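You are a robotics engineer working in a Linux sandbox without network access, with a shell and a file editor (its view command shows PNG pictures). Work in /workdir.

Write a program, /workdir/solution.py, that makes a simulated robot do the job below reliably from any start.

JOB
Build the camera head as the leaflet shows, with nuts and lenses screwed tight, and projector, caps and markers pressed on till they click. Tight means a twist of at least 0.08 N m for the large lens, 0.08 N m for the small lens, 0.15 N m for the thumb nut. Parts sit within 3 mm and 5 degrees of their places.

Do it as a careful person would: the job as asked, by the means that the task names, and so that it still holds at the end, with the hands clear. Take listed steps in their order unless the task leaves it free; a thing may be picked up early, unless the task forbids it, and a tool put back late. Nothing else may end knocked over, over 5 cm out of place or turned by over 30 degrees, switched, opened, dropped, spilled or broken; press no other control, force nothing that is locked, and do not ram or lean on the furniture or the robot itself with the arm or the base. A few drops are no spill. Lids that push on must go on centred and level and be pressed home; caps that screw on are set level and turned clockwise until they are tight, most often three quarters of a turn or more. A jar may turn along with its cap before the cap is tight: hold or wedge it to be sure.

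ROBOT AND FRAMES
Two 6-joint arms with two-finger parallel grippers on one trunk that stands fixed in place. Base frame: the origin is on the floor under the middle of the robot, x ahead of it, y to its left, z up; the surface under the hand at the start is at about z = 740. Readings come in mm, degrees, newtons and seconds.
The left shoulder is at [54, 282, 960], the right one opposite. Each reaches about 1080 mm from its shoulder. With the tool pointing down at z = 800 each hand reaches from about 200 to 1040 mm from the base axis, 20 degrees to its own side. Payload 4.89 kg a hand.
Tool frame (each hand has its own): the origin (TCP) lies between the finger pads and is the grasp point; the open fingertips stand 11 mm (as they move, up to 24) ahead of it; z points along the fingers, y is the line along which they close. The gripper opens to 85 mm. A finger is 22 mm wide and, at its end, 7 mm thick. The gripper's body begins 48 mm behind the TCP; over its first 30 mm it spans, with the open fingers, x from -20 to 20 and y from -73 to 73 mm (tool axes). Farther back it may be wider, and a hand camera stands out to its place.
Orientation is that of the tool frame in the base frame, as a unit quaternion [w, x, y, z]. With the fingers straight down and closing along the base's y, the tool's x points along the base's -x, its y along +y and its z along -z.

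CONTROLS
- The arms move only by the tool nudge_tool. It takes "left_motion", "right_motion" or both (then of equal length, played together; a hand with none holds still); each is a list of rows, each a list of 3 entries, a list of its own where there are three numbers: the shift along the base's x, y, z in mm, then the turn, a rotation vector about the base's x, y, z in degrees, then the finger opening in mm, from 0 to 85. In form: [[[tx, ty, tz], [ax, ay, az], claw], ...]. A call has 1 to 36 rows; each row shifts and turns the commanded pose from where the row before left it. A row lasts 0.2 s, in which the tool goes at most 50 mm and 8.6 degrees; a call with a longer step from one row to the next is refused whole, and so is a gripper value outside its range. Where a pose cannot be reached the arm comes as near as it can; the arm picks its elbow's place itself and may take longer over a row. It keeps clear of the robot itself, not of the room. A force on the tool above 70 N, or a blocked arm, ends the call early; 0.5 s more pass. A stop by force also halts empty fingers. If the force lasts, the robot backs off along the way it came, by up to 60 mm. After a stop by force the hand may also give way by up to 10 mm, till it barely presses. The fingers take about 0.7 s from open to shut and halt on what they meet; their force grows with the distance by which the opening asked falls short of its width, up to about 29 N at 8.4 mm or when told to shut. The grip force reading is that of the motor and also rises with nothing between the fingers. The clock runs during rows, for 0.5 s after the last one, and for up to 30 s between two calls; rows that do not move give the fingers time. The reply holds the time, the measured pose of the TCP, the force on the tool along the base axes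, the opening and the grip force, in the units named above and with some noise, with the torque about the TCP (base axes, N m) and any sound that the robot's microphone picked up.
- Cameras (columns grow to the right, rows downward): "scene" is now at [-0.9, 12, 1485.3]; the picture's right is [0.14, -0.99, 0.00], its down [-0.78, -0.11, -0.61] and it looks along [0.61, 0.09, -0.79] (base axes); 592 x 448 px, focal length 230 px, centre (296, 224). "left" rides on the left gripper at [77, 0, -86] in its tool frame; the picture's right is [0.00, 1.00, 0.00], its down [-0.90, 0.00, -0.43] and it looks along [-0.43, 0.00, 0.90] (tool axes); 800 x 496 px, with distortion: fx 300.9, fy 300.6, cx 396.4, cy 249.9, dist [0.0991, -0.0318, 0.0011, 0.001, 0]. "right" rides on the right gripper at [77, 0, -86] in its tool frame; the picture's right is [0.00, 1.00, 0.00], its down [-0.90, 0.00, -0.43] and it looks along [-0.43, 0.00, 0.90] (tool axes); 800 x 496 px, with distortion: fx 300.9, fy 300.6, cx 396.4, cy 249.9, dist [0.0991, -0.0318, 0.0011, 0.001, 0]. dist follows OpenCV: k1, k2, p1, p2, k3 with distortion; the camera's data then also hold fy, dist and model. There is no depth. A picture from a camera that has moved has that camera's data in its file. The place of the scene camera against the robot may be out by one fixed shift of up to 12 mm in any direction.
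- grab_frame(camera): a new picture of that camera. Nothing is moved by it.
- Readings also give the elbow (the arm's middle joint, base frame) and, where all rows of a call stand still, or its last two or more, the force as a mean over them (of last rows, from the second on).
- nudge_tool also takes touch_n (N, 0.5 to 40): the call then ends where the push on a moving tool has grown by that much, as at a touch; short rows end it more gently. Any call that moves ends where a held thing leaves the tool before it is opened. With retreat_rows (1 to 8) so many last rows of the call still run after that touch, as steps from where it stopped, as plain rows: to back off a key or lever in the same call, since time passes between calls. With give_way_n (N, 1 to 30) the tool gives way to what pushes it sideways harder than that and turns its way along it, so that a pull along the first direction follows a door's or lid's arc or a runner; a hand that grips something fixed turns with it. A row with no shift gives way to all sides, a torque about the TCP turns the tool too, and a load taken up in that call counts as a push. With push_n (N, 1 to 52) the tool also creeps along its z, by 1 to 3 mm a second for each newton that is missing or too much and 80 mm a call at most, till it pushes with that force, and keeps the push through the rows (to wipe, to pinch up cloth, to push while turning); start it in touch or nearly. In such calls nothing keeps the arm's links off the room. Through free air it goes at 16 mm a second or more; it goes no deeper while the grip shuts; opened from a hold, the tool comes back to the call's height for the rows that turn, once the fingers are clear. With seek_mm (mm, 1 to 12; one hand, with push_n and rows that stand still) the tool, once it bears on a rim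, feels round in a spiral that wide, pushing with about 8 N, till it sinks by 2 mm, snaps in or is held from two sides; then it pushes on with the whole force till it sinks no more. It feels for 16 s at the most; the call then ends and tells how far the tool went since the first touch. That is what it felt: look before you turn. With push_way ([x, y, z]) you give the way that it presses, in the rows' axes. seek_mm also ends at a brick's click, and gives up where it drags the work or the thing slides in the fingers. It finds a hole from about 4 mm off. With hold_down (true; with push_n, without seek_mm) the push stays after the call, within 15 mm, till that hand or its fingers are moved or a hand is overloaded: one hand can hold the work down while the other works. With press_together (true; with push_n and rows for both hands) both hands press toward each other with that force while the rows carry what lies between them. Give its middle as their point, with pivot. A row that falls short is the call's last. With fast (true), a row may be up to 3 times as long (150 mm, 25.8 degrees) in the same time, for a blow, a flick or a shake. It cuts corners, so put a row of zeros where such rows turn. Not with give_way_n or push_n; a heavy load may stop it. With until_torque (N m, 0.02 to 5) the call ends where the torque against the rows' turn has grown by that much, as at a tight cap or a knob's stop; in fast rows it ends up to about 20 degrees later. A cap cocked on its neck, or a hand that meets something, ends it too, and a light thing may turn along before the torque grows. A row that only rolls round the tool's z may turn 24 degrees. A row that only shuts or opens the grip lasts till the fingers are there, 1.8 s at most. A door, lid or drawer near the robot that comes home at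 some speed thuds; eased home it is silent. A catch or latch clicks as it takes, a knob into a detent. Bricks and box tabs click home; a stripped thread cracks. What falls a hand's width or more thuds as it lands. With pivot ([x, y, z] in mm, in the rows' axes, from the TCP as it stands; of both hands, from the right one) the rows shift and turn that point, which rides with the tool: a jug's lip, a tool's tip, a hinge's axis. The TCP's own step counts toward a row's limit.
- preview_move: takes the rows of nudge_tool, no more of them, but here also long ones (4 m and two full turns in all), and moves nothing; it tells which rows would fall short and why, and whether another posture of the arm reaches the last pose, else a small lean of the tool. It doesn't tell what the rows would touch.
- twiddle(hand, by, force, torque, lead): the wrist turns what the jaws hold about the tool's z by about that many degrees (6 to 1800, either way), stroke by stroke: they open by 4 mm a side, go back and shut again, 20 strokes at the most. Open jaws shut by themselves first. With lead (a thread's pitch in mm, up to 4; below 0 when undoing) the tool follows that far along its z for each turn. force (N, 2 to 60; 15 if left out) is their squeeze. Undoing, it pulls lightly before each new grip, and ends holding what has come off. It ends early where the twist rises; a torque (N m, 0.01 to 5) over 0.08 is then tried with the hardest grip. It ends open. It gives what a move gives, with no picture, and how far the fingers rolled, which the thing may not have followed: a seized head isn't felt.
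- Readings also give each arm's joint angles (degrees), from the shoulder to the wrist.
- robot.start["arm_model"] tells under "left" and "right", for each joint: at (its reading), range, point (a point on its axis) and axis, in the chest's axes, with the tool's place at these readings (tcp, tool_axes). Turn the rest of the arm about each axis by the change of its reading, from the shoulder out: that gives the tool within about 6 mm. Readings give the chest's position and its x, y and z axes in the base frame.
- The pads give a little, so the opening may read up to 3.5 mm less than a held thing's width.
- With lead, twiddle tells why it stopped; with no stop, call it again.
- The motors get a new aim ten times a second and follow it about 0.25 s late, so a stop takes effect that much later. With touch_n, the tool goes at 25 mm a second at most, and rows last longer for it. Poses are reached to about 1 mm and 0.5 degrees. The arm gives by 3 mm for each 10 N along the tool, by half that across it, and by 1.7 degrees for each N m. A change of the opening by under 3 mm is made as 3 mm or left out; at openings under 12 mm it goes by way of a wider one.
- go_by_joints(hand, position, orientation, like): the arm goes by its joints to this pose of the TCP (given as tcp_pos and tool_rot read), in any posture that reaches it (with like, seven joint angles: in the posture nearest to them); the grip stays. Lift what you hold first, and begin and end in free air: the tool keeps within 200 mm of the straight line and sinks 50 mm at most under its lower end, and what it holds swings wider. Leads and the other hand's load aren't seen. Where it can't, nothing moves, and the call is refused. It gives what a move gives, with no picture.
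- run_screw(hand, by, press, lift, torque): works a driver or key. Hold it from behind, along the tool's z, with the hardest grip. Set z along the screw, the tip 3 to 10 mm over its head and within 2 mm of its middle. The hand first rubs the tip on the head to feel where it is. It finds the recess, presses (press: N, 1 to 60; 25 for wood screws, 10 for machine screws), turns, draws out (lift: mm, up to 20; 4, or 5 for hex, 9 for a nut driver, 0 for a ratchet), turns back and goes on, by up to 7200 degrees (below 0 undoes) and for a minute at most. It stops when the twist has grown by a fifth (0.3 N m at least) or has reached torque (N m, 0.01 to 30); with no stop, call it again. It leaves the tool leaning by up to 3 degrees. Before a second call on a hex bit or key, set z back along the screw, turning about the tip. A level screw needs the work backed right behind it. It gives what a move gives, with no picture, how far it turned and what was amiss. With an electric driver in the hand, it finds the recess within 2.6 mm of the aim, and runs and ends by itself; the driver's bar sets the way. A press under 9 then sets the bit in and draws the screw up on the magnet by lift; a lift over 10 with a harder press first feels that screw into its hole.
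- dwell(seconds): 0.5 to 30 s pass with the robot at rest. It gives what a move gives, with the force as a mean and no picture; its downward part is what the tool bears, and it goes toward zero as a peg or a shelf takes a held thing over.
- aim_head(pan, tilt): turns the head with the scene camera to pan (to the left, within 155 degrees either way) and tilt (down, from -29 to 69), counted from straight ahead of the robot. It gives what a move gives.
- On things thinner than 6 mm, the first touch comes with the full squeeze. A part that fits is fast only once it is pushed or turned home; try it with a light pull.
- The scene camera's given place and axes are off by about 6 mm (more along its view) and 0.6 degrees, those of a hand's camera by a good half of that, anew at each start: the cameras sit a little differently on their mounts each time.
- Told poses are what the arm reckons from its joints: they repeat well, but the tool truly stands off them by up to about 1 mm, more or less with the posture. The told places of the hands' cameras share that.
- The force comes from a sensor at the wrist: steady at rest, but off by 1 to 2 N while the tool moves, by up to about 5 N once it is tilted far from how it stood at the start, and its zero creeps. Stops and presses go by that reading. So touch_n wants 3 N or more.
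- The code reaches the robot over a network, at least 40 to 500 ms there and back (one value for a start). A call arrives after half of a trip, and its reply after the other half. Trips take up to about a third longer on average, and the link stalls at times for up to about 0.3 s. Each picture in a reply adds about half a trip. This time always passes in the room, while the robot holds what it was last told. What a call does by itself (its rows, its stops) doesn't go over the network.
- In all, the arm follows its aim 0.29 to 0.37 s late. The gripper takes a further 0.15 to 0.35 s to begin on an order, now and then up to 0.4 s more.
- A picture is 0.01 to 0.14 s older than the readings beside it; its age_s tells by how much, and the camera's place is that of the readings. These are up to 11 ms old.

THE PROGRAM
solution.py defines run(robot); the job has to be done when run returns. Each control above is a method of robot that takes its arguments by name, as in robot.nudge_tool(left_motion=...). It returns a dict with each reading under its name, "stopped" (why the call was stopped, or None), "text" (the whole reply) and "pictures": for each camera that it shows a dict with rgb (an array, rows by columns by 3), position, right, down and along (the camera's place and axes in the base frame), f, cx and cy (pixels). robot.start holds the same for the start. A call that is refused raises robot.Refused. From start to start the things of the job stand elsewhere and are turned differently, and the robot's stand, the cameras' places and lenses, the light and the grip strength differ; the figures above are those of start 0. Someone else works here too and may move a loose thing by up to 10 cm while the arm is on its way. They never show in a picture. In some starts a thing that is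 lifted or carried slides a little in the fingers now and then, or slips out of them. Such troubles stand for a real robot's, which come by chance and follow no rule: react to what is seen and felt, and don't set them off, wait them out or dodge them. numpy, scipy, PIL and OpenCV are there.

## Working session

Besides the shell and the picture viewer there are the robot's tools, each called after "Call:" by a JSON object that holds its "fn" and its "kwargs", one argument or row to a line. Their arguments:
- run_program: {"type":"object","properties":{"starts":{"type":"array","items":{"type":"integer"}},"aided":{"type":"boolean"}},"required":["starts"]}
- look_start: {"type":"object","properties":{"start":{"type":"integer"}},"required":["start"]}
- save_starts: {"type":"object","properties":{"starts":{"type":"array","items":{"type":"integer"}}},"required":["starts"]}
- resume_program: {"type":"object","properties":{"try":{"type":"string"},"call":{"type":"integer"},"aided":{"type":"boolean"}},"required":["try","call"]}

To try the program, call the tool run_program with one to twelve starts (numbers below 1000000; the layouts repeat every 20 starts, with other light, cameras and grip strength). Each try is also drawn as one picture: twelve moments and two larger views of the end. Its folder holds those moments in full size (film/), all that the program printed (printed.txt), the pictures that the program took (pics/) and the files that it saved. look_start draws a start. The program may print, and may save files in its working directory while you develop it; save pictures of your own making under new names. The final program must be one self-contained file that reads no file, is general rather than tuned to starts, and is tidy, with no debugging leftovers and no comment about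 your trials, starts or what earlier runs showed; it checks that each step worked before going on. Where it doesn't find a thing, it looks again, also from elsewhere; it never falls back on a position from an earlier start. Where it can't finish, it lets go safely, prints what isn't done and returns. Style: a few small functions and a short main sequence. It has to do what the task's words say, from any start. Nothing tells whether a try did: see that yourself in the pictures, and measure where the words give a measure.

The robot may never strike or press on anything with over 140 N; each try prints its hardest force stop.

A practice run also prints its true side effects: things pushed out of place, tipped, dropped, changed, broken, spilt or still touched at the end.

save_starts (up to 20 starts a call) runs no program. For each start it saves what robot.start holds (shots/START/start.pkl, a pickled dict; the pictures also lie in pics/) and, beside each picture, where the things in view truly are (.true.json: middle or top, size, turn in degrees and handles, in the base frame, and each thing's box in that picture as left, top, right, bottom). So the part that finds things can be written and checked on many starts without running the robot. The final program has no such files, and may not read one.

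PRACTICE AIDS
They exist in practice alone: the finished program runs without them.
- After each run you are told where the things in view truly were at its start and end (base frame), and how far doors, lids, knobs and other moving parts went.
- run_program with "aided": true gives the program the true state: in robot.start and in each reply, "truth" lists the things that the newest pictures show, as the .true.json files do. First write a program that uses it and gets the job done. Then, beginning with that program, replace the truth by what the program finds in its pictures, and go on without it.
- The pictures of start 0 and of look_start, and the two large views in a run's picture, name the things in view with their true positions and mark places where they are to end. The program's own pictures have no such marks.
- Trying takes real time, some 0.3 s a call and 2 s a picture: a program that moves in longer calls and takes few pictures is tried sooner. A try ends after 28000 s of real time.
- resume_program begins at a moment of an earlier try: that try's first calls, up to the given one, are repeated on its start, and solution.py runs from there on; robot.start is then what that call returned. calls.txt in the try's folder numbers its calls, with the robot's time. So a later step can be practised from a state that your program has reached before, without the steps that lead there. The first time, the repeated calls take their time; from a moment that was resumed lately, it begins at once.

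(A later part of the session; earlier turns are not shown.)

```bash
cd /workdir && cat src/a_geometry.py src/b_things.py src/c_view.py
```

```text
"""Builds the camera head: cameras, projector, clamp plate, thumb nuts, lenses, caps, markers.

Things are found by fitting the edges of their known shapes to the hand cameras' pictures.
Lengths are in mm and angles in degrees, in the base frame unless said otherwise.
"""
from collections import namedtuple
from contextlib import suppress
from itertools import islice

import cv2
import numpy as np
from scipy import ndimage
from scipy.spatial import Delaunay
from scipy.spatial.transform import Rotation

TABLE, BOARD_TOP, FRAME_TOP = 740.0, 748.0, 762.0
WALL = -690  # nothing of the right arm goes beyond this y
X, Y, Z = np.eye(3)


class Trouble(Exception):
    """A step did not work out."""


# ---------------------------------------------------------------- poses and shapes

def turn(rotvec):
    return Rotation.from_rotvec(rotvec, degrees=True).as_matrix()


def rotvec_of(rot):
    return Rotation.from_matrix(rot).as_rotvec(degrees=True)


def unit(v):
    return v / (np.linalg.norm(v, axis=-1, keepdims=True) + 1e-12)


def heading(v):
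    return np.degrees(np.arctan2(v[1], v[0]))


def angle_between(a, b):
    return np.degrees(np.arccos(np.clip(unit(a) @ unit(b), -1, 1)))


def wrap(angle, period=360):
    return (angle + period / 2) % period - period / 2


def toward(angle):
    return np.array([np.cos(np.radians(angle)), np.sin(np.radians(angle)), 0 * angle])


def aligning(a, b):
    """The smallest turn that takes direction a to direction b."""
    return turn(unit(np.cross(a, b)) * angle_between(a, b))


def grid_of(*values):
    return np.stack(np.meshgrid(*values), -1).reshape(-1, len(values))


class Pose:
    """A rigid placement; `a * b` chains two, and calling one maps points."""

    def __init__(self, pos=(0, 0, 0), rot=np.eye(3)):
        self.pos, self.rot = np.array(pos, float), np.array(rot, float)

    def __call__(self, points):
        return np.asarray(points, float) @ self.rot.T + self.pos

    def __mul__(self, other):
        return Pose(self(other.pos), self.rot @ other.rot)

    def inverse(self):
        return Pose(-self.pos @ self.rot, self.rot.T)

    def shifted(self, by):
        return Pose(self.pos + by, self.rot)

    def turned(self, rot, about):
        return Pose(about + rot @ (self.pos - about), rot @ self.rot)

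    @property
    def axis(self):
        return self.rot[:, 2]


def drum(diameter, z0, z1, x=0, y=0):
    return 'drum', np.array([x, y, (z0 + z1) / 2]), np.array([diameter, diameter, z1 - z0]) / 2


def block(length, width, z0, z1, x=0, y=0):
    return 'block', np.array([x, y, (z0 + z1) / 2]), np.array([length, width, z1 - z0]) / 2


def ball(diameter, z):
    return 'ball', np.array([0, 0, z]), np.full(3, diameter / 2)


def line(a, b, spacing):
    """Rows of point and tangent along a straight edge."""
    count = max(2, round(np.linalg.norm(b - a) / spacing))
    points = a + (b - a) * (np.arange(count)[:, None] + 0.75) / (count + 0.5)
    return np.hstack([points, np.tile(unit(b - a), (count, 1))])


def circle(centre, radius, spacing, u=X, v=Y):
    """Rows of point and tangent round a circular edge."""
    a = np.linspace(0, 2 * np.pi, 4 * max(2, round(1.6 * radius / spacing)), endpoint=False)[:, None]
    return np.hstack([centre + radius * (np.cos(a) * u + np.sin(a) * v), np.cos(a) * v - np.sin(a) * u])


class Shape:
    """A union of drums, blocks and balls. Those of no height are lines on the surface."""

    def __init__(self, *pieces, spacing=2.5):
        self.pieces, self.spacing = pieces, spacing
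        self.solids = [piece for piece in pieces if piece[2][2] > 0]
        self.creases = np.vstack([edge for piece in pieces for edge in self.creases_of(*piece)])
        self.height = max(mid[2] + half[2] for _, mid, half in pieces)
        self.middle = self.height / 2 * Z
        self.skin = np.vstack([self.creases[:, :3]] + [
            mid + half * unit(grid_of(*[np.linspace(-1, 1, 4)] * 3)) for kind, mid, half in pieces if kind == 'ball'])
        self.extent = np.linalg.norm(self.skin - self.middle, axis=1).max()

    def creases_of(self, kind, mid, half):
        spacing = min(self.spacing, 2.5) if half[0] < 20 else self.spacing
        corners = half * [[1, 1, 0], [-1, 1, 0], [-1, -1, 0], [1, -1, 0]]
        for level in {-half[2], half[2]}:
            if kind == 'drum':
                yield circle(mid + level * Z, half[0], spacing)
            elif kind == 'block':
                yield from (line(*(mid + level * Z + corners[[i - 1, i]]), spacing) for i in range(4))
        if kind == 'block' and half[2] > 0:
            yield from (line(mid + c - half * Z, mid + c + half * Z, spacing) for c in corners)

    def outlines_of(self, kind, mid, half, eye):
        ray = (eye - mid) * ([1, 1, 0] if kind == 'drum' else 1)
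        sine = half[0] / max(np.linalg.norm(ray), 1e-6)
        if kind == 'block' or sine >= 1 or half[2] < 1.5:
            return
        side = unit(np.cross(ray, Z + 1e-6 * X))
        mid, reach = mid + half[0] * sine * unit(ray), half[0] * np.sqrt(1 - sine ** 2)
        if kind == 'ball':
            yield circle(mid, reach, 2, side, np.cross(unit(ray), side))
        else:
            for foot in (mid + reach * side, mid - reach * side):
                yield line(foot - half * Z, foot + half * Z, 2)

    def edges(self, eye):
        """Points and tangents of the edges that show from `eye`, in the shape's own frame."""
        rows = np.vstack([self.creases] + [e for solid in self.solids for e in self.outlines_of(*solid, eye)])
        steps = np.array([0.6, 1.5, 3, 5, 8, 12, 17, 23, 30, 38, 47])[:, None, None]
        shown = self.distance(rows[:, :3] + steps * unit(eye - rows[:, :3])).min(axis=0) > -0.05
        return rows[shown, :3], rows[shown, 3:]

    def distance(self, points):
        """Signed distance of points from the surface."""
        nearest = np.inf
        for kind, mid, half in self.solids:
            x, y, z = np.moveaxis(np.abs(points - mid), -1, 0)
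            if kind == 'ball':
                over = [np.sqrt(x * x + y * y + z * z) - half[0]]
            elif kind == 'drum':
                over = [np.hypot(x, y) - half[0], z - half[2]]
            else:
                over = [x - half[0], y - half[1], z - half[2]]
            deepest = np.max(over, axis=0)
            outside = np.sqrt(sum(np.maximum(o, 0) ** 2 for o in over))
            nearest = np.minimum(nearest, np.where(deepest > 0, outside, deepest))
        return nearest

    def resting(self, rot, spot):
        """The pose with this orientation in which the shape rests with its middle over the spot."""
        return Pose(spot - (rot @ self.middle) * [1, 1, 0] - (self.skin @ rot[2]).min() * Z, rot)


class Thing:
    def __init__(self, shape, pose, kind=None):
        self.shape, self.pose, self.kind = shape, pose, kind

    @property
    def tilt(self):
        return angle_between(self.pose.axis, Z)

    @property
    def middle(self):
        return self.pose(self.shape.middle)

    def distance(self, points):
        return self.shape.distance(self.pose.inverse()(points))


# ---------------------------------------------------------------- the things of the job

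PINS, PITCH = [(-80, 35), (26, 35), (80, -35)], 0.8
FRAME = Shape(block(240, 87.6, -22, 0), drum(21, 0, 0), *[drum(4.8, 0, 9.4, x, y) for x, y in PINS], *[
    piece for s in (-1, 1) for piece in (block(30.2, 30.2, 0, 0, 53.9 * s), block(31.9, 13.9, 0, 0, 50 * s, -34),
                                         drum(13.9, 0, 18, 104 * s), drum(4.9, 18, 32, 104 * s))], spacing=6)
BOARDS = [Shape(block(240, 200, -8, 0), block(8, 44, 0, 9, -76, 62), block(8, 44, 0, 9, 76, 62), spacing=8),
          Shape(block(200, 200, -8, 0), block(190, 6, 0, 4, 0, 96), spacing=8)]
LEAFLET, LEAFLET_LEAN = Shape(block(424, 310, -160, 0, 0, 153), spacing=50), turn(60 * X)
LEAFLET_LINES = np.vstack([line(LEAFLET_LEAN @ [a, up, 0], LEAFLET_LEAN @ [b, up, 0], 6) for a, b, up in (
    (-210, 210, 0), (9, 195, 13), (20, 185, 31), (20, 185, 68), (9, 195, 80), (-201, 201, 97))])


def camera_shape(bore):
    return Shape(block(29, 29, 0, 29.3), drum(28.3, 29.3, 41), drum(bore, 41, 41))


def lens_shape(thread, barrel, height, glass):
    return Shape(drum(thread, 0, 5), drum(barrel, 5, height - 10), drum(barrel, height - 15.7, height - 15.7),
                 drum(barrel - 2.2, height - 11, height - 0.6), drum(glass, height, height))


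def cap_shape(diameter):
    return Shape(drum(diameter, 0, 10.5), drum(diameter - 4.2, 0, 0), spacing=2)


def tint(radius, z, bounds):
    """A ring of points, and there the bounds of log(red / green), log(blue / green) and brightness against the table."""
    return radius * toward(np.arange(0, 360, 30)).T + z * Z, bounds


class Kind:
    """One kind of part. Its shape stands on its foot, and heights are counted from there.

    hold: its width between the fingers, the height where they take it, and where their tips end coming from above;
    seats: the places of its foot on the frame;
    entry: how far over its seat it first bears when it misses, and when it is well centred;
    period: the turn after which it fits again, 0 if it is round; lying: its tilt when it has fallen over;
    clicks: it is pressed home; torque: it is screwed home.
    """

    def __init__(self, name, shape, colours, hold, seats, entry, period=0, lying=90, clicks=False, torque=0):
        self.name, self.shape, self.colours, self.seats = name, shape, colours, np.array(seats, float)
        (self.width, self.waist, self.tips), (self.rim, self.sunk) = hold, entry
        self.period, self.lying, self.clicks, self.torque = period, lying, clicks, torque


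BLUE, RED, BRASS = (-2, -0.03, 0.15, 2, 0.1, 2), (0.3, 3, -0.4, 0.4, 0.1, 2), (-0.1, 0.5, -2, -0.35, 0.15, 1.6)
WOOD, BLACK, GREY = (0.05, 0.35, -0.6, -0.1, 0.4, 1.3), (-0.9, 0.7, -0.5, 1, 0, 0.6), (-0.3, 0.25, -0.3, 0.35)
PLATE = Kind('clamp plate', Shape(block(227.7, 45.8, 0, 8), drum(21.5, 8, 8), *[
    drum(d, 8, 8, x * s) for s in (-1, 1) for d, x in ((30.1, 54), (5.8, 104))], spacing=5),
    [tint(17, 4, GREY + (0, 0.55))], (46, 5, 0), [(0, 0, 18)], (15, 0), period=180)
PROJECTOR = Kind('dot projector', Shape(drum(20.1, 1, 39), drum(18.2, 0, 40)),
                 [tint(6, 20, BRASS)], (20, 27, 20), [(0, 0, -12)], (12, 3), clicks=True)
KINDS = [
    Kind('blue camera', camera_shape(25.7), [tint(11, 16, BLUE)], (29, 22, 16), [(-54, 0, -12)], (12, 0), period=90),
    Kind('red camera', camera_shape(17.2), [tint(11, 16, RED)], (29, 22, 16), [(54, 0, -12)], (12, 0), period=90),
    PROJECTOR,
    PLATE,
    Kind('thumb nut', Shape(drum(14, 0, 3.5), drum(21.4, 3.5, 14), drum(5.3, 14, 14), drum(5.3, 0, 0), spacing=1.8),
         [tint(7, 9, GREY + (0.1, 3))], (21.4, 8.7, 3), [(-104, 0, 26), (104, 0, 26)], (7, 5), torque=0.15),
    Kind('large lens', lens_shape(25.4, 34.4, 40, 25.3), [tint(14.5, 33, BLACK)], (34, 22, 15), [(-54, 0, 25)], (4, 3), torque=0.08),
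    Kind('small lens', lens_shape(16.4, 28.3, 32, 19), [tint(11.5, 25, BLACK)], (28, 16, 10), [(54, 0, 25)], (4, 3), torque=0.08),
    Kind('large lens cap', cap_shape(37), [tint(12, 7, GREY + (0.25, 1.3))], (38, 6, 2), [(-54, 0, 58)], (7, 1.5), clicks=True),
    Kind('small lens cap', cap_shape(31), [tint(10, 7, GREY + (0.25, 1.3))], (32, 6, 2), [(54, 0, 50)], (7, 1.5), clicks=True),
    Kind('tracking marker', Shape(drum(12.8, 0, 14), drum(5.7, 13, 27), ball(19.1, 35.4)),
         [tint(3.5, 7, BLACK), tint(4, 35, GREY + (0.4, 2))], (19, 35.4, 27.5), [(x, y, 0) for x, y in PINS], (10, 1), lying=85, clicks=True)]


# ---------------------------------------------------------------- pictures and edge fitting

def fingertip(opening):
    """How far the fingertips stand ahead of the TCP."""
    return np.interp(opening, [0, 22, 40, 60, 75, 85], [23.9, 23.8, 22.6, 19.0, 14.7, 10.8])


def told_place(picture):
    axes = np.array([picture['right'], picture['down'], picture['along']], float).T
    return Pose(picture['position'], Rotation.from_matrix(axes).as_matrix())


class View:
    """A hand camera's picture. The hand's `mount` corrects the camera's told place."""

    def __init__(self, picture, hand, leaflet=None):
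        self.hand, self.told, self.opening = hand, told_place(picture), hand.opening
        self.tool, self.leaflet, self.held = self.told * hand.bracket.inverse(), leaflet, []
        self.focal = np.array([picture['f'], picture['fy']])
        self.centre = np.array([picture['cx'], picture['cy']])
        self.dist = picture['dist']
        self.image = cv2.GaussianBlur(picture['rgb'].astype(np.float32), (0, 0), 0.7)
        self.energy, self.size = edge_energy(self.image, 0.8), np.array(self.image.shape[1::-1])

    @property
    def camera(self):
        return self.told * self.hand.mount

    def project(self, points):
        x, y, z = np.moveaxis(self.camera.inverse()(points), -1, 0)
        x, y = (np.clip(v / np.maximum(z, 1), -1.6, 1.6) for v in (x, y))
        k1, k2, p1, p2, k3 = self.dist
        rr = x * x + y * y
        gain = 1 + rr * (k1 + rr * (k2 + rr * k3)) + 2 * (p1 * y + p2 * x)
        return np.stack([x * gain + p2 * rr, y * gain + p1 * rr], -1) * self.focal + self.centre

    def shows(self, points):
        """Which points lie in the picture and are not behind the gripper or the leaflet."""
        to_tool = self.tool.inverse()
        eye = to_tool(self.camera.pos)
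        ray = to_tool(points) - eye
        share = np.minimum(1, (fingertip(self.opening) + 2 - eye[2]) / np.maximum(ray[..., 2], 1e-3))
        x, y = eye[0] + share * ray[..., 0], eye[1] + share * ray[..., 1]
        clear = (x > 15) | (np.abs(y) < self.opening / 2 + 1) & (ray[..., 0] > -1.45 * ray[..., 2])
        if self.leaflet:
            eye, end = (self.leaflet.pose.inverse()(p) for p in (self.camera.pos, points))
            crossing = eye + (end - eye) * eye[2] / np.maximum(eye[2] - end[..., 2:], 1e-3)
            clear &= (end[..., 2] > 0) | (LEAFLET.distance(crossing) > 5)
        pixels = self.project(points)
        return clear & np.all((pixels > 4) & (pixels < self.size - 5), axis=-1) & (ray[..., 2] > 0)

    def read(self, pixels, image=None):
        pixels = pixels.astype(np.float32)
        return cv2.remap(self.image if image is None else image, pixels[..., 0], pixels[..., 1],
                         cv2.INTER_LINEAR, borderMode=cv2.BORDER_REPLICATE)

    def edges(self, shape, pose, others=()):
        """The visible edge points of a placed shape, their pixels and their normals in the picture."""
        eye = self.camera.pos
        points, tangents = shape.edges(pose.inverse()(eye))
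        points, tangents = pose(points), tangents @ pose.rot.T
        shown = self.shows(points)
        for other in list(others) + self.held:
            path = points + np.arange(2, 140, 5)[:, None, None] * unit(eye - points)
            shown &= other.distance(path).min(axis=0) > 1
        points, tangents = points[shown], tangents[shown]
        pixels = self.project(points)
        along = unit(self.project(points + 0.2 * tangents) - pixels)
        return points, pixels, along[:, ::-1] * [-1, 1]

    def nearest_edge(self, pixels, normals, reach):
        """How far along each normal the likeliest edge in the picture lies, and how clear it is (0 to 1)."""
        offsets = np.arange(-reach - 1.5, reach + 1.6, 0.5)
        grid = pixels[:, None] + offsets[:, None] * normals[:, None]
        along = (normals[:, ::-1] * [1, -1])[:, None]
        before, middle, after = (self.read(grid + k * along) for k in (-1, 0, 1))
        profile = (before + middle + after) / 3
        slope = np.linalg.norm(profile[:, 2:] - profile[:, :-2], axis=2)
        crosswise = np.linalg.norm(after - before, axis=2)[:, 2:-2] / 2
        low, top, high, offsets = slope[:, :-2], slope[:, 1:-1], slope[:, 2:], offsets[2:-2]
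        clarity = top ** 2 / (top ** 2 + 4 * crosswise ** 2 + 30) * ((top >= low) & (top > high))
        best = (clarity * top ** 0.3 * np.exp(-0.5 * (offsets / reach) ** 2)).argmax(axis=1)
        low, top, high, clarity = (a[np.arange(len(best)), best] for a in (low, top, high, clarity))
        return offsets[best] + np.clip(0.25 * (low - high) / np.minimum(low - 2 * top + high, -1e-6), -0.3, 0.3), clarity


Match = namedtuple('Match', 'pose quality evidence')


def best_of(matches):
    return max(matches, key=lambda match: match.quality)


def edge_terms(view, shape, pose, others, reach):
    """For each visible edge point: itself, its pull per mm of shift, its miss in pixels and its clarity."""
    points, pixels, normals = view.edges(shape, pose, others)
    if len(points) == 0:
        return points, points, np.zeros(0), np.zeros(0)
    pull = np.stack([((view.project(points + 0.1 * e) - pixels) * normals).sum(1) / 0.1 for e in np.eye(3)], 1)
    return (points, pull) + view.nearest_edge(pixels, normals, reach)


def fit(shape, pose, views, spread, reaches=(6, 4, 3, 2, 1.5), others=(), axes=np.eye(3), calibrate=()):
    """Moves a shape onto the edges in the views; tells its pose, and what share and how many of its edges match.

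    `spread` is the doubt about the given pose: three shifts and three turns, along `axes`.
    The camera mounts of the hands in `calibrate` are corrected as well.
    """
    doubt = np.array(list(spread) + [3, 3, 6, 0.4, 0.4, 0.4] * len(calibrate), float)
    moved = np.zeros(len(doubt))
    for reach in reaches:
        middle = pose(shape.middle)
        rows, misses, weights, facing = [], [], [], []
        for view in views:
            points, pull, miss, clarity = edge_terms(view, shape, pose, others, reach)
            camera = view.camera
            by_mount = -np.hstack([pull @ camera.rot, np.radians(np.cross(points - camera.pos, pull)) @ camera.rot])
            rows.append(np.hstack([pull @ axes, np.radians(np.cross(points - middle, pull)) @ axes]
                                  + [by_mount * (hand is view.hand) for hand in calibrate]))
            misses.append(miss)
            weights.append(clarity)
            facing.append(unit(pull[:, :2] + 0.3 * pull[:, 2:]))
        rows, misses, weights = np.vstack(rows), np.concatenate(misses), np.concatenate(weights)
        step = np.zeros(len(doubt))
        for scale in (reach, reach / 2, reach / 3, reach / 3):
            weight = 0.5 * weights / (1 + ((misses - rows @ step) / scale) ** 2) ** 2
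            step = np.linalg.solve(rows.T * weight @ rows + np.diag(doubt ** -2),
                                   rows.T @ (weight * misses) - moved / doubt ** 2)
        moved += step
        pose = pose.turned(turn(axes @ step[3:6]), middle).shifted(axes @ step[:3])
        for hand, change in zip(calibrate, step[6:].reshape(-1, 6)):
            hand.mount = hand.mount * Pose(change[:3], turn(change[3:]))
    matched = weights * np.exp(-((misses - rows @ step) / 1.2) ** 2)
    sides = np.abs(np.vstack(facing) @ toward(np.arange(0, 180, 22.5))[:2]) ** 6
    quality = (matched @ sides / (sides.sum(axis=0) + 4)).min()
    return Match(pose, quality, (quality - 0.1) * len(matched) / len(views))
```

```bash
cd /workdir && cat src/d_hand.py src/e_search.py
```

```text
# ---------------------------------------------------------------- the hands

EYE, SIGHT, DOWN = np.array([77.0, 0, -86]), unit(np.array([-0.53, 0, 1])), turn(180 * Y)


def downward(pos, yaw=0, tilt=0):
    """A tool pose with the fingers down and tilted toward `yaw`; the camera is on the other side."""
    return Pose(pos, turn(yaw * Z) @ turn(-tilt * Y) @ DOWN)


def pointing(axis, camera_side):
    """The tool's orientation with its fingers along `axis` and its camera toward `camera_side`."""
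    y = unit(np.cross(axis, camera_side))
    return np.array([np.cross(y, unit(axis)), y, unit(axis)]).T


def gripper_balls(opening):
    """Rows of middle and radius that outline the gripper and its camera, in the tool's frame."""
    tip, face, across = fingertip(opening), opening / 2, np.linspace(-11, 11, 5)
    half = np.vstack([grid_of(across, face + np.array([0, 4, 8]), [tip], [0]),
                      grid_of(across, face + np.array([0, 6.5, 13]), tip - np.array([7, 15, 24]), [0]),
                      grid_of([-8, 8], face + np.array([8, 17, 26]), tip - np.array([41, 54]), [8]),
                      grid_of([0], [10, 32, 54], [-68], [21]), grid_of([0], [0], [-122, -165], [43]),
                      grid_of([-42, 50, 72, 88], [9], [-93, -110], [18])])
    return np.vstack([half, half * [1, -1, 1, 1]])


class Hand:
    def __init__(self, robot, side):
        self.robot, self.side, self.sign = robot, side, 1 if side == 'left' else -1
        self.shoulder = np.array([60, 420 * self.sign, 960])
        self.home = downward([330, 430 * self.sign, 1080])
        self.mount, self.white, self.calibrated = Pose(), None, False
        self.asked, self.snapped = 85.0, False
        self.part = self.grasp = self.grip = self.width = self.origin = None
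        self.note(robot.start)
        self.bracket = self.pose.inverse() * told_place(robot.start['pictures'][side])

    def note(self, reply):
        w, x, y, z = reply[self.side + '_tool_rot']
        self.pose = Pose(reply[self.side + '_tcp_pos'], Rotation.from_quat([x, y, z, w]).as_matrix())
        self.opening = reply[self.side + '_width']
        self.stopped = reply['stopped'] or ''
        self.snapped |= any('snap' in row or 'click' in row for row in reply['text'].splitlines() if row.startswith('heard'))
        if self.part:
            self.part.pose = self.pose * self.grip

    def wrist(self, pos, axis):
        """The middles of the three wrist joints, and the tool's orientation at no wrist roll."""
        last = pos - 242 * axis
        out = last - self.shoulder
        swing = np.arctan2(out[1], out[0]) + self.sign * np.arcsin(134 / max(np.hypot(*out[:2]), 135))
        across = np.array([-np.sin(swing), np.cos(swing), 0])
        ahead = unit(np.cross(axis, across))
        return last - [0 * Z, 100 * ahead, 100 * ahead - 127 * self.sign * across], pointing(axis, -ahead)

    def roll(self, tool):
        return heading(tool.rot[:, 0] @ self.wrist(tool.pos, tool.axis)[1])

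    def stretch(self, tool):
        return np.linalg.norm(self.wrist(tool.pos, tool.axis)[0][2] - self.shoulder)

    def reaches(self, tool):
        joints = self.wrist(tool.pos, tool.axis)[0]
        return (np.hypot(*(joints[0] - self.shoulder)[:2]) > 240 and joints[:, 1].min() > WALL + 75
                and self.sign * tool.pos[1] > -300 and 200 < self.stretch(tool) < 808 and abs(self.roll(tool)) < 165)

    def strain(self, tool):
        """How awkward a pose is for the arm."""
        return ((angle_between(tool.axis, -Z) / 45) ** 3 + (self.roll(tool) / 160) ** 2
                + max(0, self.stretch(tool) - 730) / 50 + max(0, 380 - self.stretch(tool)) / 80)

    def balls(self, tool, opening):
        """Rows of middle and radius that outline the hand and its wrist at this pose."""
        balls, wrist = gripper_balls(opening), self.wrist(tool.pos, tool.axis)[0]
        return np.vstack([np.insert(tool(balls[:, :3]), 3, balls[:, 3], 1), np.insert(wrist, 3, 58, 1)])

    def way(self, start, goal, stride=45):
        """Poses from start to goal that keep the wrist roll inside its range."""
        rolls = self.roll(start), self.roll(goal)
        count = int(max(np.linalg.norm(goal.pos - start.pos) / stride, abs(rolls[1] - rolls[0]) / 8)) + 1
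        while True:
            poses = [start]
            for t in np.arange(1, count + 1) / count:
                pos, axis = (1 - t) * start.pos + t * goal.pos, unit((1 - t) * start.axis + t * goal.axis)
                poses.append(Pose(pos, self.wrist(pos, axis)[1] @ turn(np.interp(t, [0, 1], rolls) * Z)))
            most = max(np.linalg.norm(rotvec_of(b.rot @ a.rot.T)) for a, b in zip(poses, poses[1:]))
            if most < 8.3:
                return poses[1:]
            count = int(count * most / 8) + 1

    def play(self, steps, **options):
        """Runs rows of shift and turn at the opening asked, until they end or are stopped."""
        self.stopped = ''
        rows = [[list(map(float, shift)), list(map(float, spin)), float(self.asked)] for shift, spin in steps]
        for first in range(0, len(rows), 36):
            self.note(self.robot.nudge_tool(**{self.side + '_motion': rows[first:first + 36]}, **options))
            if self.stopped:
                return

    def move(self, *goals, stride=45, **options):
        poses = [self.pose]
        for goal in goals:
            poses += self.way(poses[-1], goal, stride) + [goal] * (1 if goal is goals[-1] else 2)
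        self.play([(b.pos - a.pos, rotvec_of(b.rot @ a.rot.T)) for a, b in zip(poses, poses[1:])], **options)

    def rest(self, rows=2, **options):
        self.play([(0 * Z, 0 * Z)] * rows, **options)

    def set_opening(self, opening):
        self.asked = np.clip(opening, 0, 85)
        self.rest(1)

    def check_hold(self):
        if self.part and (self.opening < self.grasp.least - 2 or 'left the tool' in self.stopped):
            name, self.part = self.part.kind.name, None
            raise Trouble(f'the {name} slipped out of the fingers')


# ---------------------------------------------------------------- searching the pictures

CORNER, CELL, CELLS = np.array([280.0, -620]), 2, (464, 672)
LEVEL, CLOSE = (4, 4, 0.5, 0.05, 0.05, 3), (9, 7, 5, 3, 2, 1.5)


def top_view(view, height):
    """The picture laid onto a level plane, as cells over the table, and which cells it shows."""
    x, y = (CORNER[i] + CELL * (8 * np.arange(CELLS[i] // 8) + 3.5) for i in (0, 1))
    points = np.stack(np.broadcast_arrays(x[:, None], y, height), -1)
    pixels, shown = (cv2.resize(a.astype(np.float32), CELLS[::-1]) for a in (view.project(points), view.shows(points)))
    return view.read(pixels), shown > 0.99


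def edge_energy(image, blur):
    """The squared slopes of a picture: along its columns, crossed, along its rows."""
    u, v = (cv2.Sobel(image, cv2.CV_32F, dx, 1 - dx, scale=1 / 8) for dx in (1, 0))
    return cv2.GaussianBlur(np.dstack([(u * u).sum(2), (u * v).sum(2), (v * v).sum(2)]), (0, 0), blur)


def hues(rgb):
    """log(red / green), log(blue / green) and brightness of colours given against the table's."""
    red, green, blue = np.moveaxis(rgb + 0.01, -1, 0)
    return np.stack([np.log(red / green), np.log(blue / green), (red + green + blue) / 3], -1)


def within(colour, bounds):
    return np.all((colour > bounds[::2]) & (colour < bounds[1::2]), axis=-1)


def fused(views, height, measure):
    """The mean over the views of a measure of their top views."""
    total, count = 0, 0.5
    for view in views:
        image, shown = top_view(view, height)
        total += np.atleast_3d(measure(image, view.hand.white)) * shown[..., None]
        count += shown[..., None]
    return (total / count).astype(np.float32)


def edge_directions(image, white):
    """Edges as vectors at twice their angle, so that the two ways along an edge count alike."""
    uu, uv, vv = np.moveaxis(edge_energy(image, 1.2), -1, 0)
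    return np.dstack([uu - vv, -2 * uv]) / (uu + vv + 12)[..., None]


def find_outline(lines, patches, height, views, yaws, avoid=()):
    """The pose at this height that best matches level edges `lines`, and `patches` of points and their colour."""
    def coarse(z, measure):
        return cv2.resize(fused(views, height + z, measure), None, fx=0.5, fy=0.5, interpolation=cv2.INTER_AREA)

    def gathered(image, points, weights):
        kernel = np.zeros((2 * half + 1,) * 2, np.float32)
        np.add.at(kernel, tuple(np.round(points[:, :2] / (2 * CELL)).astype(int).T + half), weights)
        return cv2.filter2D(image, -1, kernel, borderType=cv2.BORDER_CONSTANT)

    half = int(np.hypot(lines[:, 0], lines[:, 1]).max() / (2 * CELL)) + 2
    edges = [(coarse(z, edge_directions), lines[lines[:, 2].round() == z]) for z in np.unique(lines[:, 2].round())]
    colours = [(coarse(0, lambda image, white: within(hues(image / white), bounds)), at) for at, bounds in patches]
    cells = np.insert(CORNER + CELL * (2 * np.indices(np.array(CELLS) // 2).transpose(1, 2, 0) + 0.5), 2, height, -1)
    free = np.all([cells[..., 2] > 0] + [thing.distance(cells) > 30 for thing in avoid], axis=0)
    best = -np.inf, None
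    for yaw in yaws:
        spin = turn(yaw * Z).T
        score = sum(gathered(image, points @ spin, 0.25 / len(points)) for image, points in colours)
        for image, rows in edges:
            doubled = 2 * np.radians(yaw + heading(rows[:, 3:].T))
            for channel, weights in enumerate((np.cos(doubled), np.sin(doubled))):
                score += gathered(image[..., channel], rows[:, :3] @ spin, weights / len(lines))
        top = np.unravel_index(np.argmax(score * free), score.shape)
        if score[top] > best[0]:
            best = score[top], Pose(cells[top], turn(yaw * Z))
    return best[1]


def top_lines(shape, z=0):
    return shape.creases[np.abs(shape.creases[:, 2] - z) < 0.1] - [0, 0, z, 0, 0, 0]


def levelled(pose, height):
    return Pose(pose.pos * [1, 1, 0] + height * Z, turn(heading(pose.rot[:, 0]) * Z))


def find_frame(views):
    labels = [(grid_of(x + np.arange(-12, 13, 4), [-38, -30], [0]), colour) for x, colour in ((-50, BLUE), (50, RED))]
    return find_outline(top_lines(FRAME), labels, FRAME_TOP, views, range(0, 360, 3))


def find_boards(views, avoid):
    """The two boards. They are so alike that both ways of telling them apart are tried."""
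    def find(shape, others):
        wood = grid_of(*[np.arange(-90, 91, 15)] * 2, [0]), WOOD
        pose = find_outline(top_lines(shape), [wood], BOARD_TOP, views, range(-132, -47, 3), avoid + others)
        match = fit(shape, pose, nearest_views(views, pose.pos, 4), LEVEL)
        board = Thing(shape, levelled(match.pose, BOARD_TOP))
        quality[board] = match.quality
        return board

    quality = {}
    first = find(BOARDS[0], [])
    pairs = [[large, find(BOARDS[1], [large])] for large in (first, find(BOARDS[0], [first]))]
    return max(pairs, key=lambda pair: sum(quality[board] for board in pair))


def find_leaflet(views, avoid):
    return find_outline(LEAFLET_LINES, [], TABLE, views, range(-126, -53, 2), avoid) * Pose(rot=LEAFLET_LEAN)


def find_plate(views):
    dark = grid_of(np.arange(-108, 109, 8), [-19, 19], [0]), PLATE.colours[0][1]
    poses = [find_outline(top_lines(PLATE.shape, 8), [dark], top, views, range(0, 180, 3)) for top in (748, 756, 765, 795)]
    return best_of(fit(PLATE.shape, pose.shifted(-8 * Z), nearest_views(views, pose.pos, 4), (3, 3, 2, 2, 2, 3)) for pose in poses)


def calibrate(hand, frame, views):
    """Corrects the place of a hand's camera from its views of the frame; returns the frame's match."""
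    tries = []
    for shift in (0 * X, 4 * X, -4 * X, 4 * Y, -4 * Y):
        hand.mount = Pose()
        tries.append((fit(FRAME, frame.shifted(shift), views, (10, 10, 0.01, 0.01, 0.01, 3),
                          (12, 10, 8, 6, 5, 4, 3, 2, 1.5, 1.5), calibrate=[hand]), hand.mount))
    match, hand.mount = max(tries, key=lambda one: one[0].quality)
    return match


def nearest_views(views, point, count):
    """The nearest of the views that show the surroundings of the point, or failing that the nearest one."""
    around = point + grid_of([-18, 18], [-18, 18], [0])
    views = sorted(views, key=lambda view: np.linalg.norm(view.camera.pos - point))
    return [view for view in views if view.shows(around).all()][:count] or views[:1]


def colour_share(views, points, bounds):
    """How many of the points, as a share, show this colour."""
    return np.mean([within(hues(view.read(view.project(points)[None]) / view.hand.white), bounds) for view in views])


def has_colours(kind, pose, views):
    return all(colour_share(views, pose(points), bounds) > 0.4 for points, bounds in kind.colours)


def overlaps(shape, pose, things, depth):
    """Whether the core of a placed shape lies deeper than this in any of the things."""
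    core = pose(shape.middle + np.multiply.outer([0.3, 0.7], shape.skin - shape.middle))
    return any(thing.distance(core).min() < -depth for thing in things)


def stands_out(image, white):
    ground = cv2.medianBlur(image.astype(np.uint8), 35).astype(np.float32)
    differs = np.linalg.norm(image - ground, axis=2) / (np.linalg.norm(ground, axis=2) + 1)
    return np.clip(differs * 4 - 0.2, 0, 1) * (ground.mean(axis=2) > 0.35 * white.mean())


def find_blobs(views, height, avoid):
    """Places away from the things to avoid where something small stands out from its surroundings."""
    cells = np.insert(CORNER + CELL * np.indices(CELLS).transpose(1, 2, 0), 2, height, -1)
    marks = fused(views, height, stands_out)[..., 0]
    for thing in avoid:
        marks *= np.minimum(thing.distance(cells), thing.distance(cells + 11 * Z)) > 4
    for step, size in ((cv2.MORPH_CLOSE, 3), (cv2.MORPH_OPEN, 5)):
        marks = cv2.morphologyEx(marks, step, cv2.getStructuringElement(cv2.MORPH_ELLIPSE, (size, size)))
    uu, uv, vv = (ndimage.gaussian_filter(marks, 6, order) * 36 for order in ((2, 0), (1, 1), (0, 2)))
    roundness, marks = -(uu + vv) / 2 - np.hypot((uu - vv) / 2, uv), ndimage.gaussian_filter(marks, 5)
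    return list(cells[(marks == ndimage.maximum_filter(marks, 11)) & (marks > 0.12) & (roundness > 0.025)])


def rests_of(kind):
    """The orientations in which a part can rest, each with how usual it is."""
    yaws = [turn(yaw * Z) for yaw in range(0, 360, 15)]
    flat = yaws[:kind.period // 15 or 1]
    return ([(rot, 1) for rot in flat] + [(rot @ turn(180 * X), 0.7) for rot in flat]
            + [(rot @ turn(kind.lying * Y), 0.95) for rot in yaws])


def slide_onto_edges(shape, pose, views):
    """Shifts a placed shape over the table to where its edges match best; returns the evidence and the pose."""
    shifts = grid_of(np.arange(-20, 21, 2), np.arange(-20, 21, 2), [0])
    middle, evidence = pose(shape.middle), np.zeros(len(shifts))
    for view in views:
        _, pixels, normals = view.edges(shape, pose)
        if len(pixels):
            moved = pixels + (view.project(middle + shifts) - view.project(middle))[:, None]
            uu, uv, vv = np.moveaxis(view.read(moved, view.energy), -1, 0)
            across = uu * normals[:, 0] ** 2 + 2 * uv * normals[:, 0] * normals[:, 1] + vv * normals[:, 1] ** 2
            evidence += ((across / (across + 3 * (uu + vv - across) + 25)) - 0.2).sum(axis=1)
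    return evidence.max(), pose.shifted(shifts[evidence.argmax()])


def level_under(points, supports):
    """The heights of the table, or of the highest of the supports, under points."""
    heights = np.arange(TABLE, TABLE + 50)
    columns = (points * [1, 1, 0])[..., None, :] + (heights[:, None] - 0.4) * Z
    return (heights * np.any([thing.distance(columns) < 0 for thing in supports], axis=0)).max(axis=-1).clip(TABLE)


def match_part(kind, spot, views, supports):
    """The best match of a part of this kind that rests near the spot, if any has its colours. On a step it may lean."""
    ring = toward(np.arange(0, 360, 15)).T
    levels = level_under(spot + 24 * ring, supports)
    beds = [(level, np.eye(3), 0.3) for level in set(levels)]
    if len(beds) > 1:
        beds.append((levels.min(), turn(18 * unit(np.cross((levels - levels.mean()) @ ring, Z))), 8))
    guesses, hiding = [], [thing for thing in supports if thing.shape not in BOARDS]
    for level, lean, doubt in beds:
        for rot, usual in rests_of(kind):
            evidence, pose = slide_onto_edges(kind.shape, kind.shape.resting(lean @ rot, spot * [1, 1, 0] + level * Z), views)
            guesses.append((evidence * usual, pose, usual * (1 - doubt / 100), (3, 3, 0.5 + doubt / 3, doubt, doubt, 8)))
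    guesses = [guess for guess in sorted(guesses, key=lambda guess: -guess[0])[:40]
               if has_colours(kind, guess[1], views) and not overlaps(kind.shape, guess[1], supports, 2.5)]
    matches = [(fit(kind.shape, pose, views, spread, (3, 2, 1.5, 1.5), hiding), usual) for _, pose, usual, spread in guesses[:5]]
    return max(matches, key=lambda one: one[0].evidence * one[1], default=[None])[0]


def match_plate(pose, views, supports):
    """The best match of the clamp plate near this pose. It may lean on whatever lies under it."""
    hiding = [thing for thing in supports if thing.shape not in BOARDS]
    starts = [pose.turned(turn(pose.rot @ [roll, pitch, 0]), pose(PLATE.shape.middle)).shifted(rise * Z)
              for roll, pitch, rise in grid_of([-25, 0, 25], [-8, 0, 8], [0, 8])]
    return best_of(fit(PLATE.shape, start, views, (4, 4, 5, 10, 10, 5), CLOSE, hiding) for start in starts)


def doubts_about(part, doubted):
    """How often a part of this kind was thought to be here and was not."""
    return sum(other.kind is part.kind and np.linalg.norm(other.middle - part.middle) < 15 for other in doubted)


def find_parts(wanted, spots, views, supports, known, doubted, least=0.15):
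    """Tells which of the wanted kinds lie at the spots, besides the known things. Doubted finds count for less."""
    matches, wanted, found = [], list(wanted), []
    for spot in spots:
        close, around = nearest_views(views, spot, 3), spot + grid_of(*[np.arange(-18, 19, 3)] * 2, [0])
        for kind in set(wanted):
            match = colour_share(close, around, kind.colours[0][1]) > 0.04 and match_part(kind, spot, close, supports)
            if match:
                part = Thing(kind.shape, match.pose, kind)
                doubts = doubts_about(part, doubted)
                if match.quality * 0.75 ** doubts > least and not overlaps(part.shape, part.pose, known, 2.5):
                    matches.append((match.evidence * match.quality * len(kind.colours) * 0.3 ** doubts, part))
    for _, part in sorted(matches, key=lambda one: -one[0]):
        if part.kind in wanted and not overlaps(part.shape, part.pose, found, 0):
            wanted.remove(part.kind)
            found.append(part)
    return found


def window_up(pose, views):
    """The projector's pose, turned end for end if the views show its dark window at the foot."""
    votes = 0
    for end, outward in ((pose(40 * Z), pose.axis), (pose.pos, -pose.axis)):
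        for view in views:
            facing = unit(view.camera.pos - end) @ outward
            if facing > 0.35 and view.shows(end):
                centre, rim = (np.median(view.read(view.project(end + circle(0 * Z, r, 1)[None, :, :3] @ pose.rot.T)), (0, 1))
                               for r in (2, 7.2))
                votes += facing * (outward @ pose.axis) * (min(np.linalg.norm(centre - rim) / np.linalg.norm(rim), 0.8) - 0.35)
    return pose if votes >= 0 else pose * Pose(40 * Z, turn(180 * Y))
```

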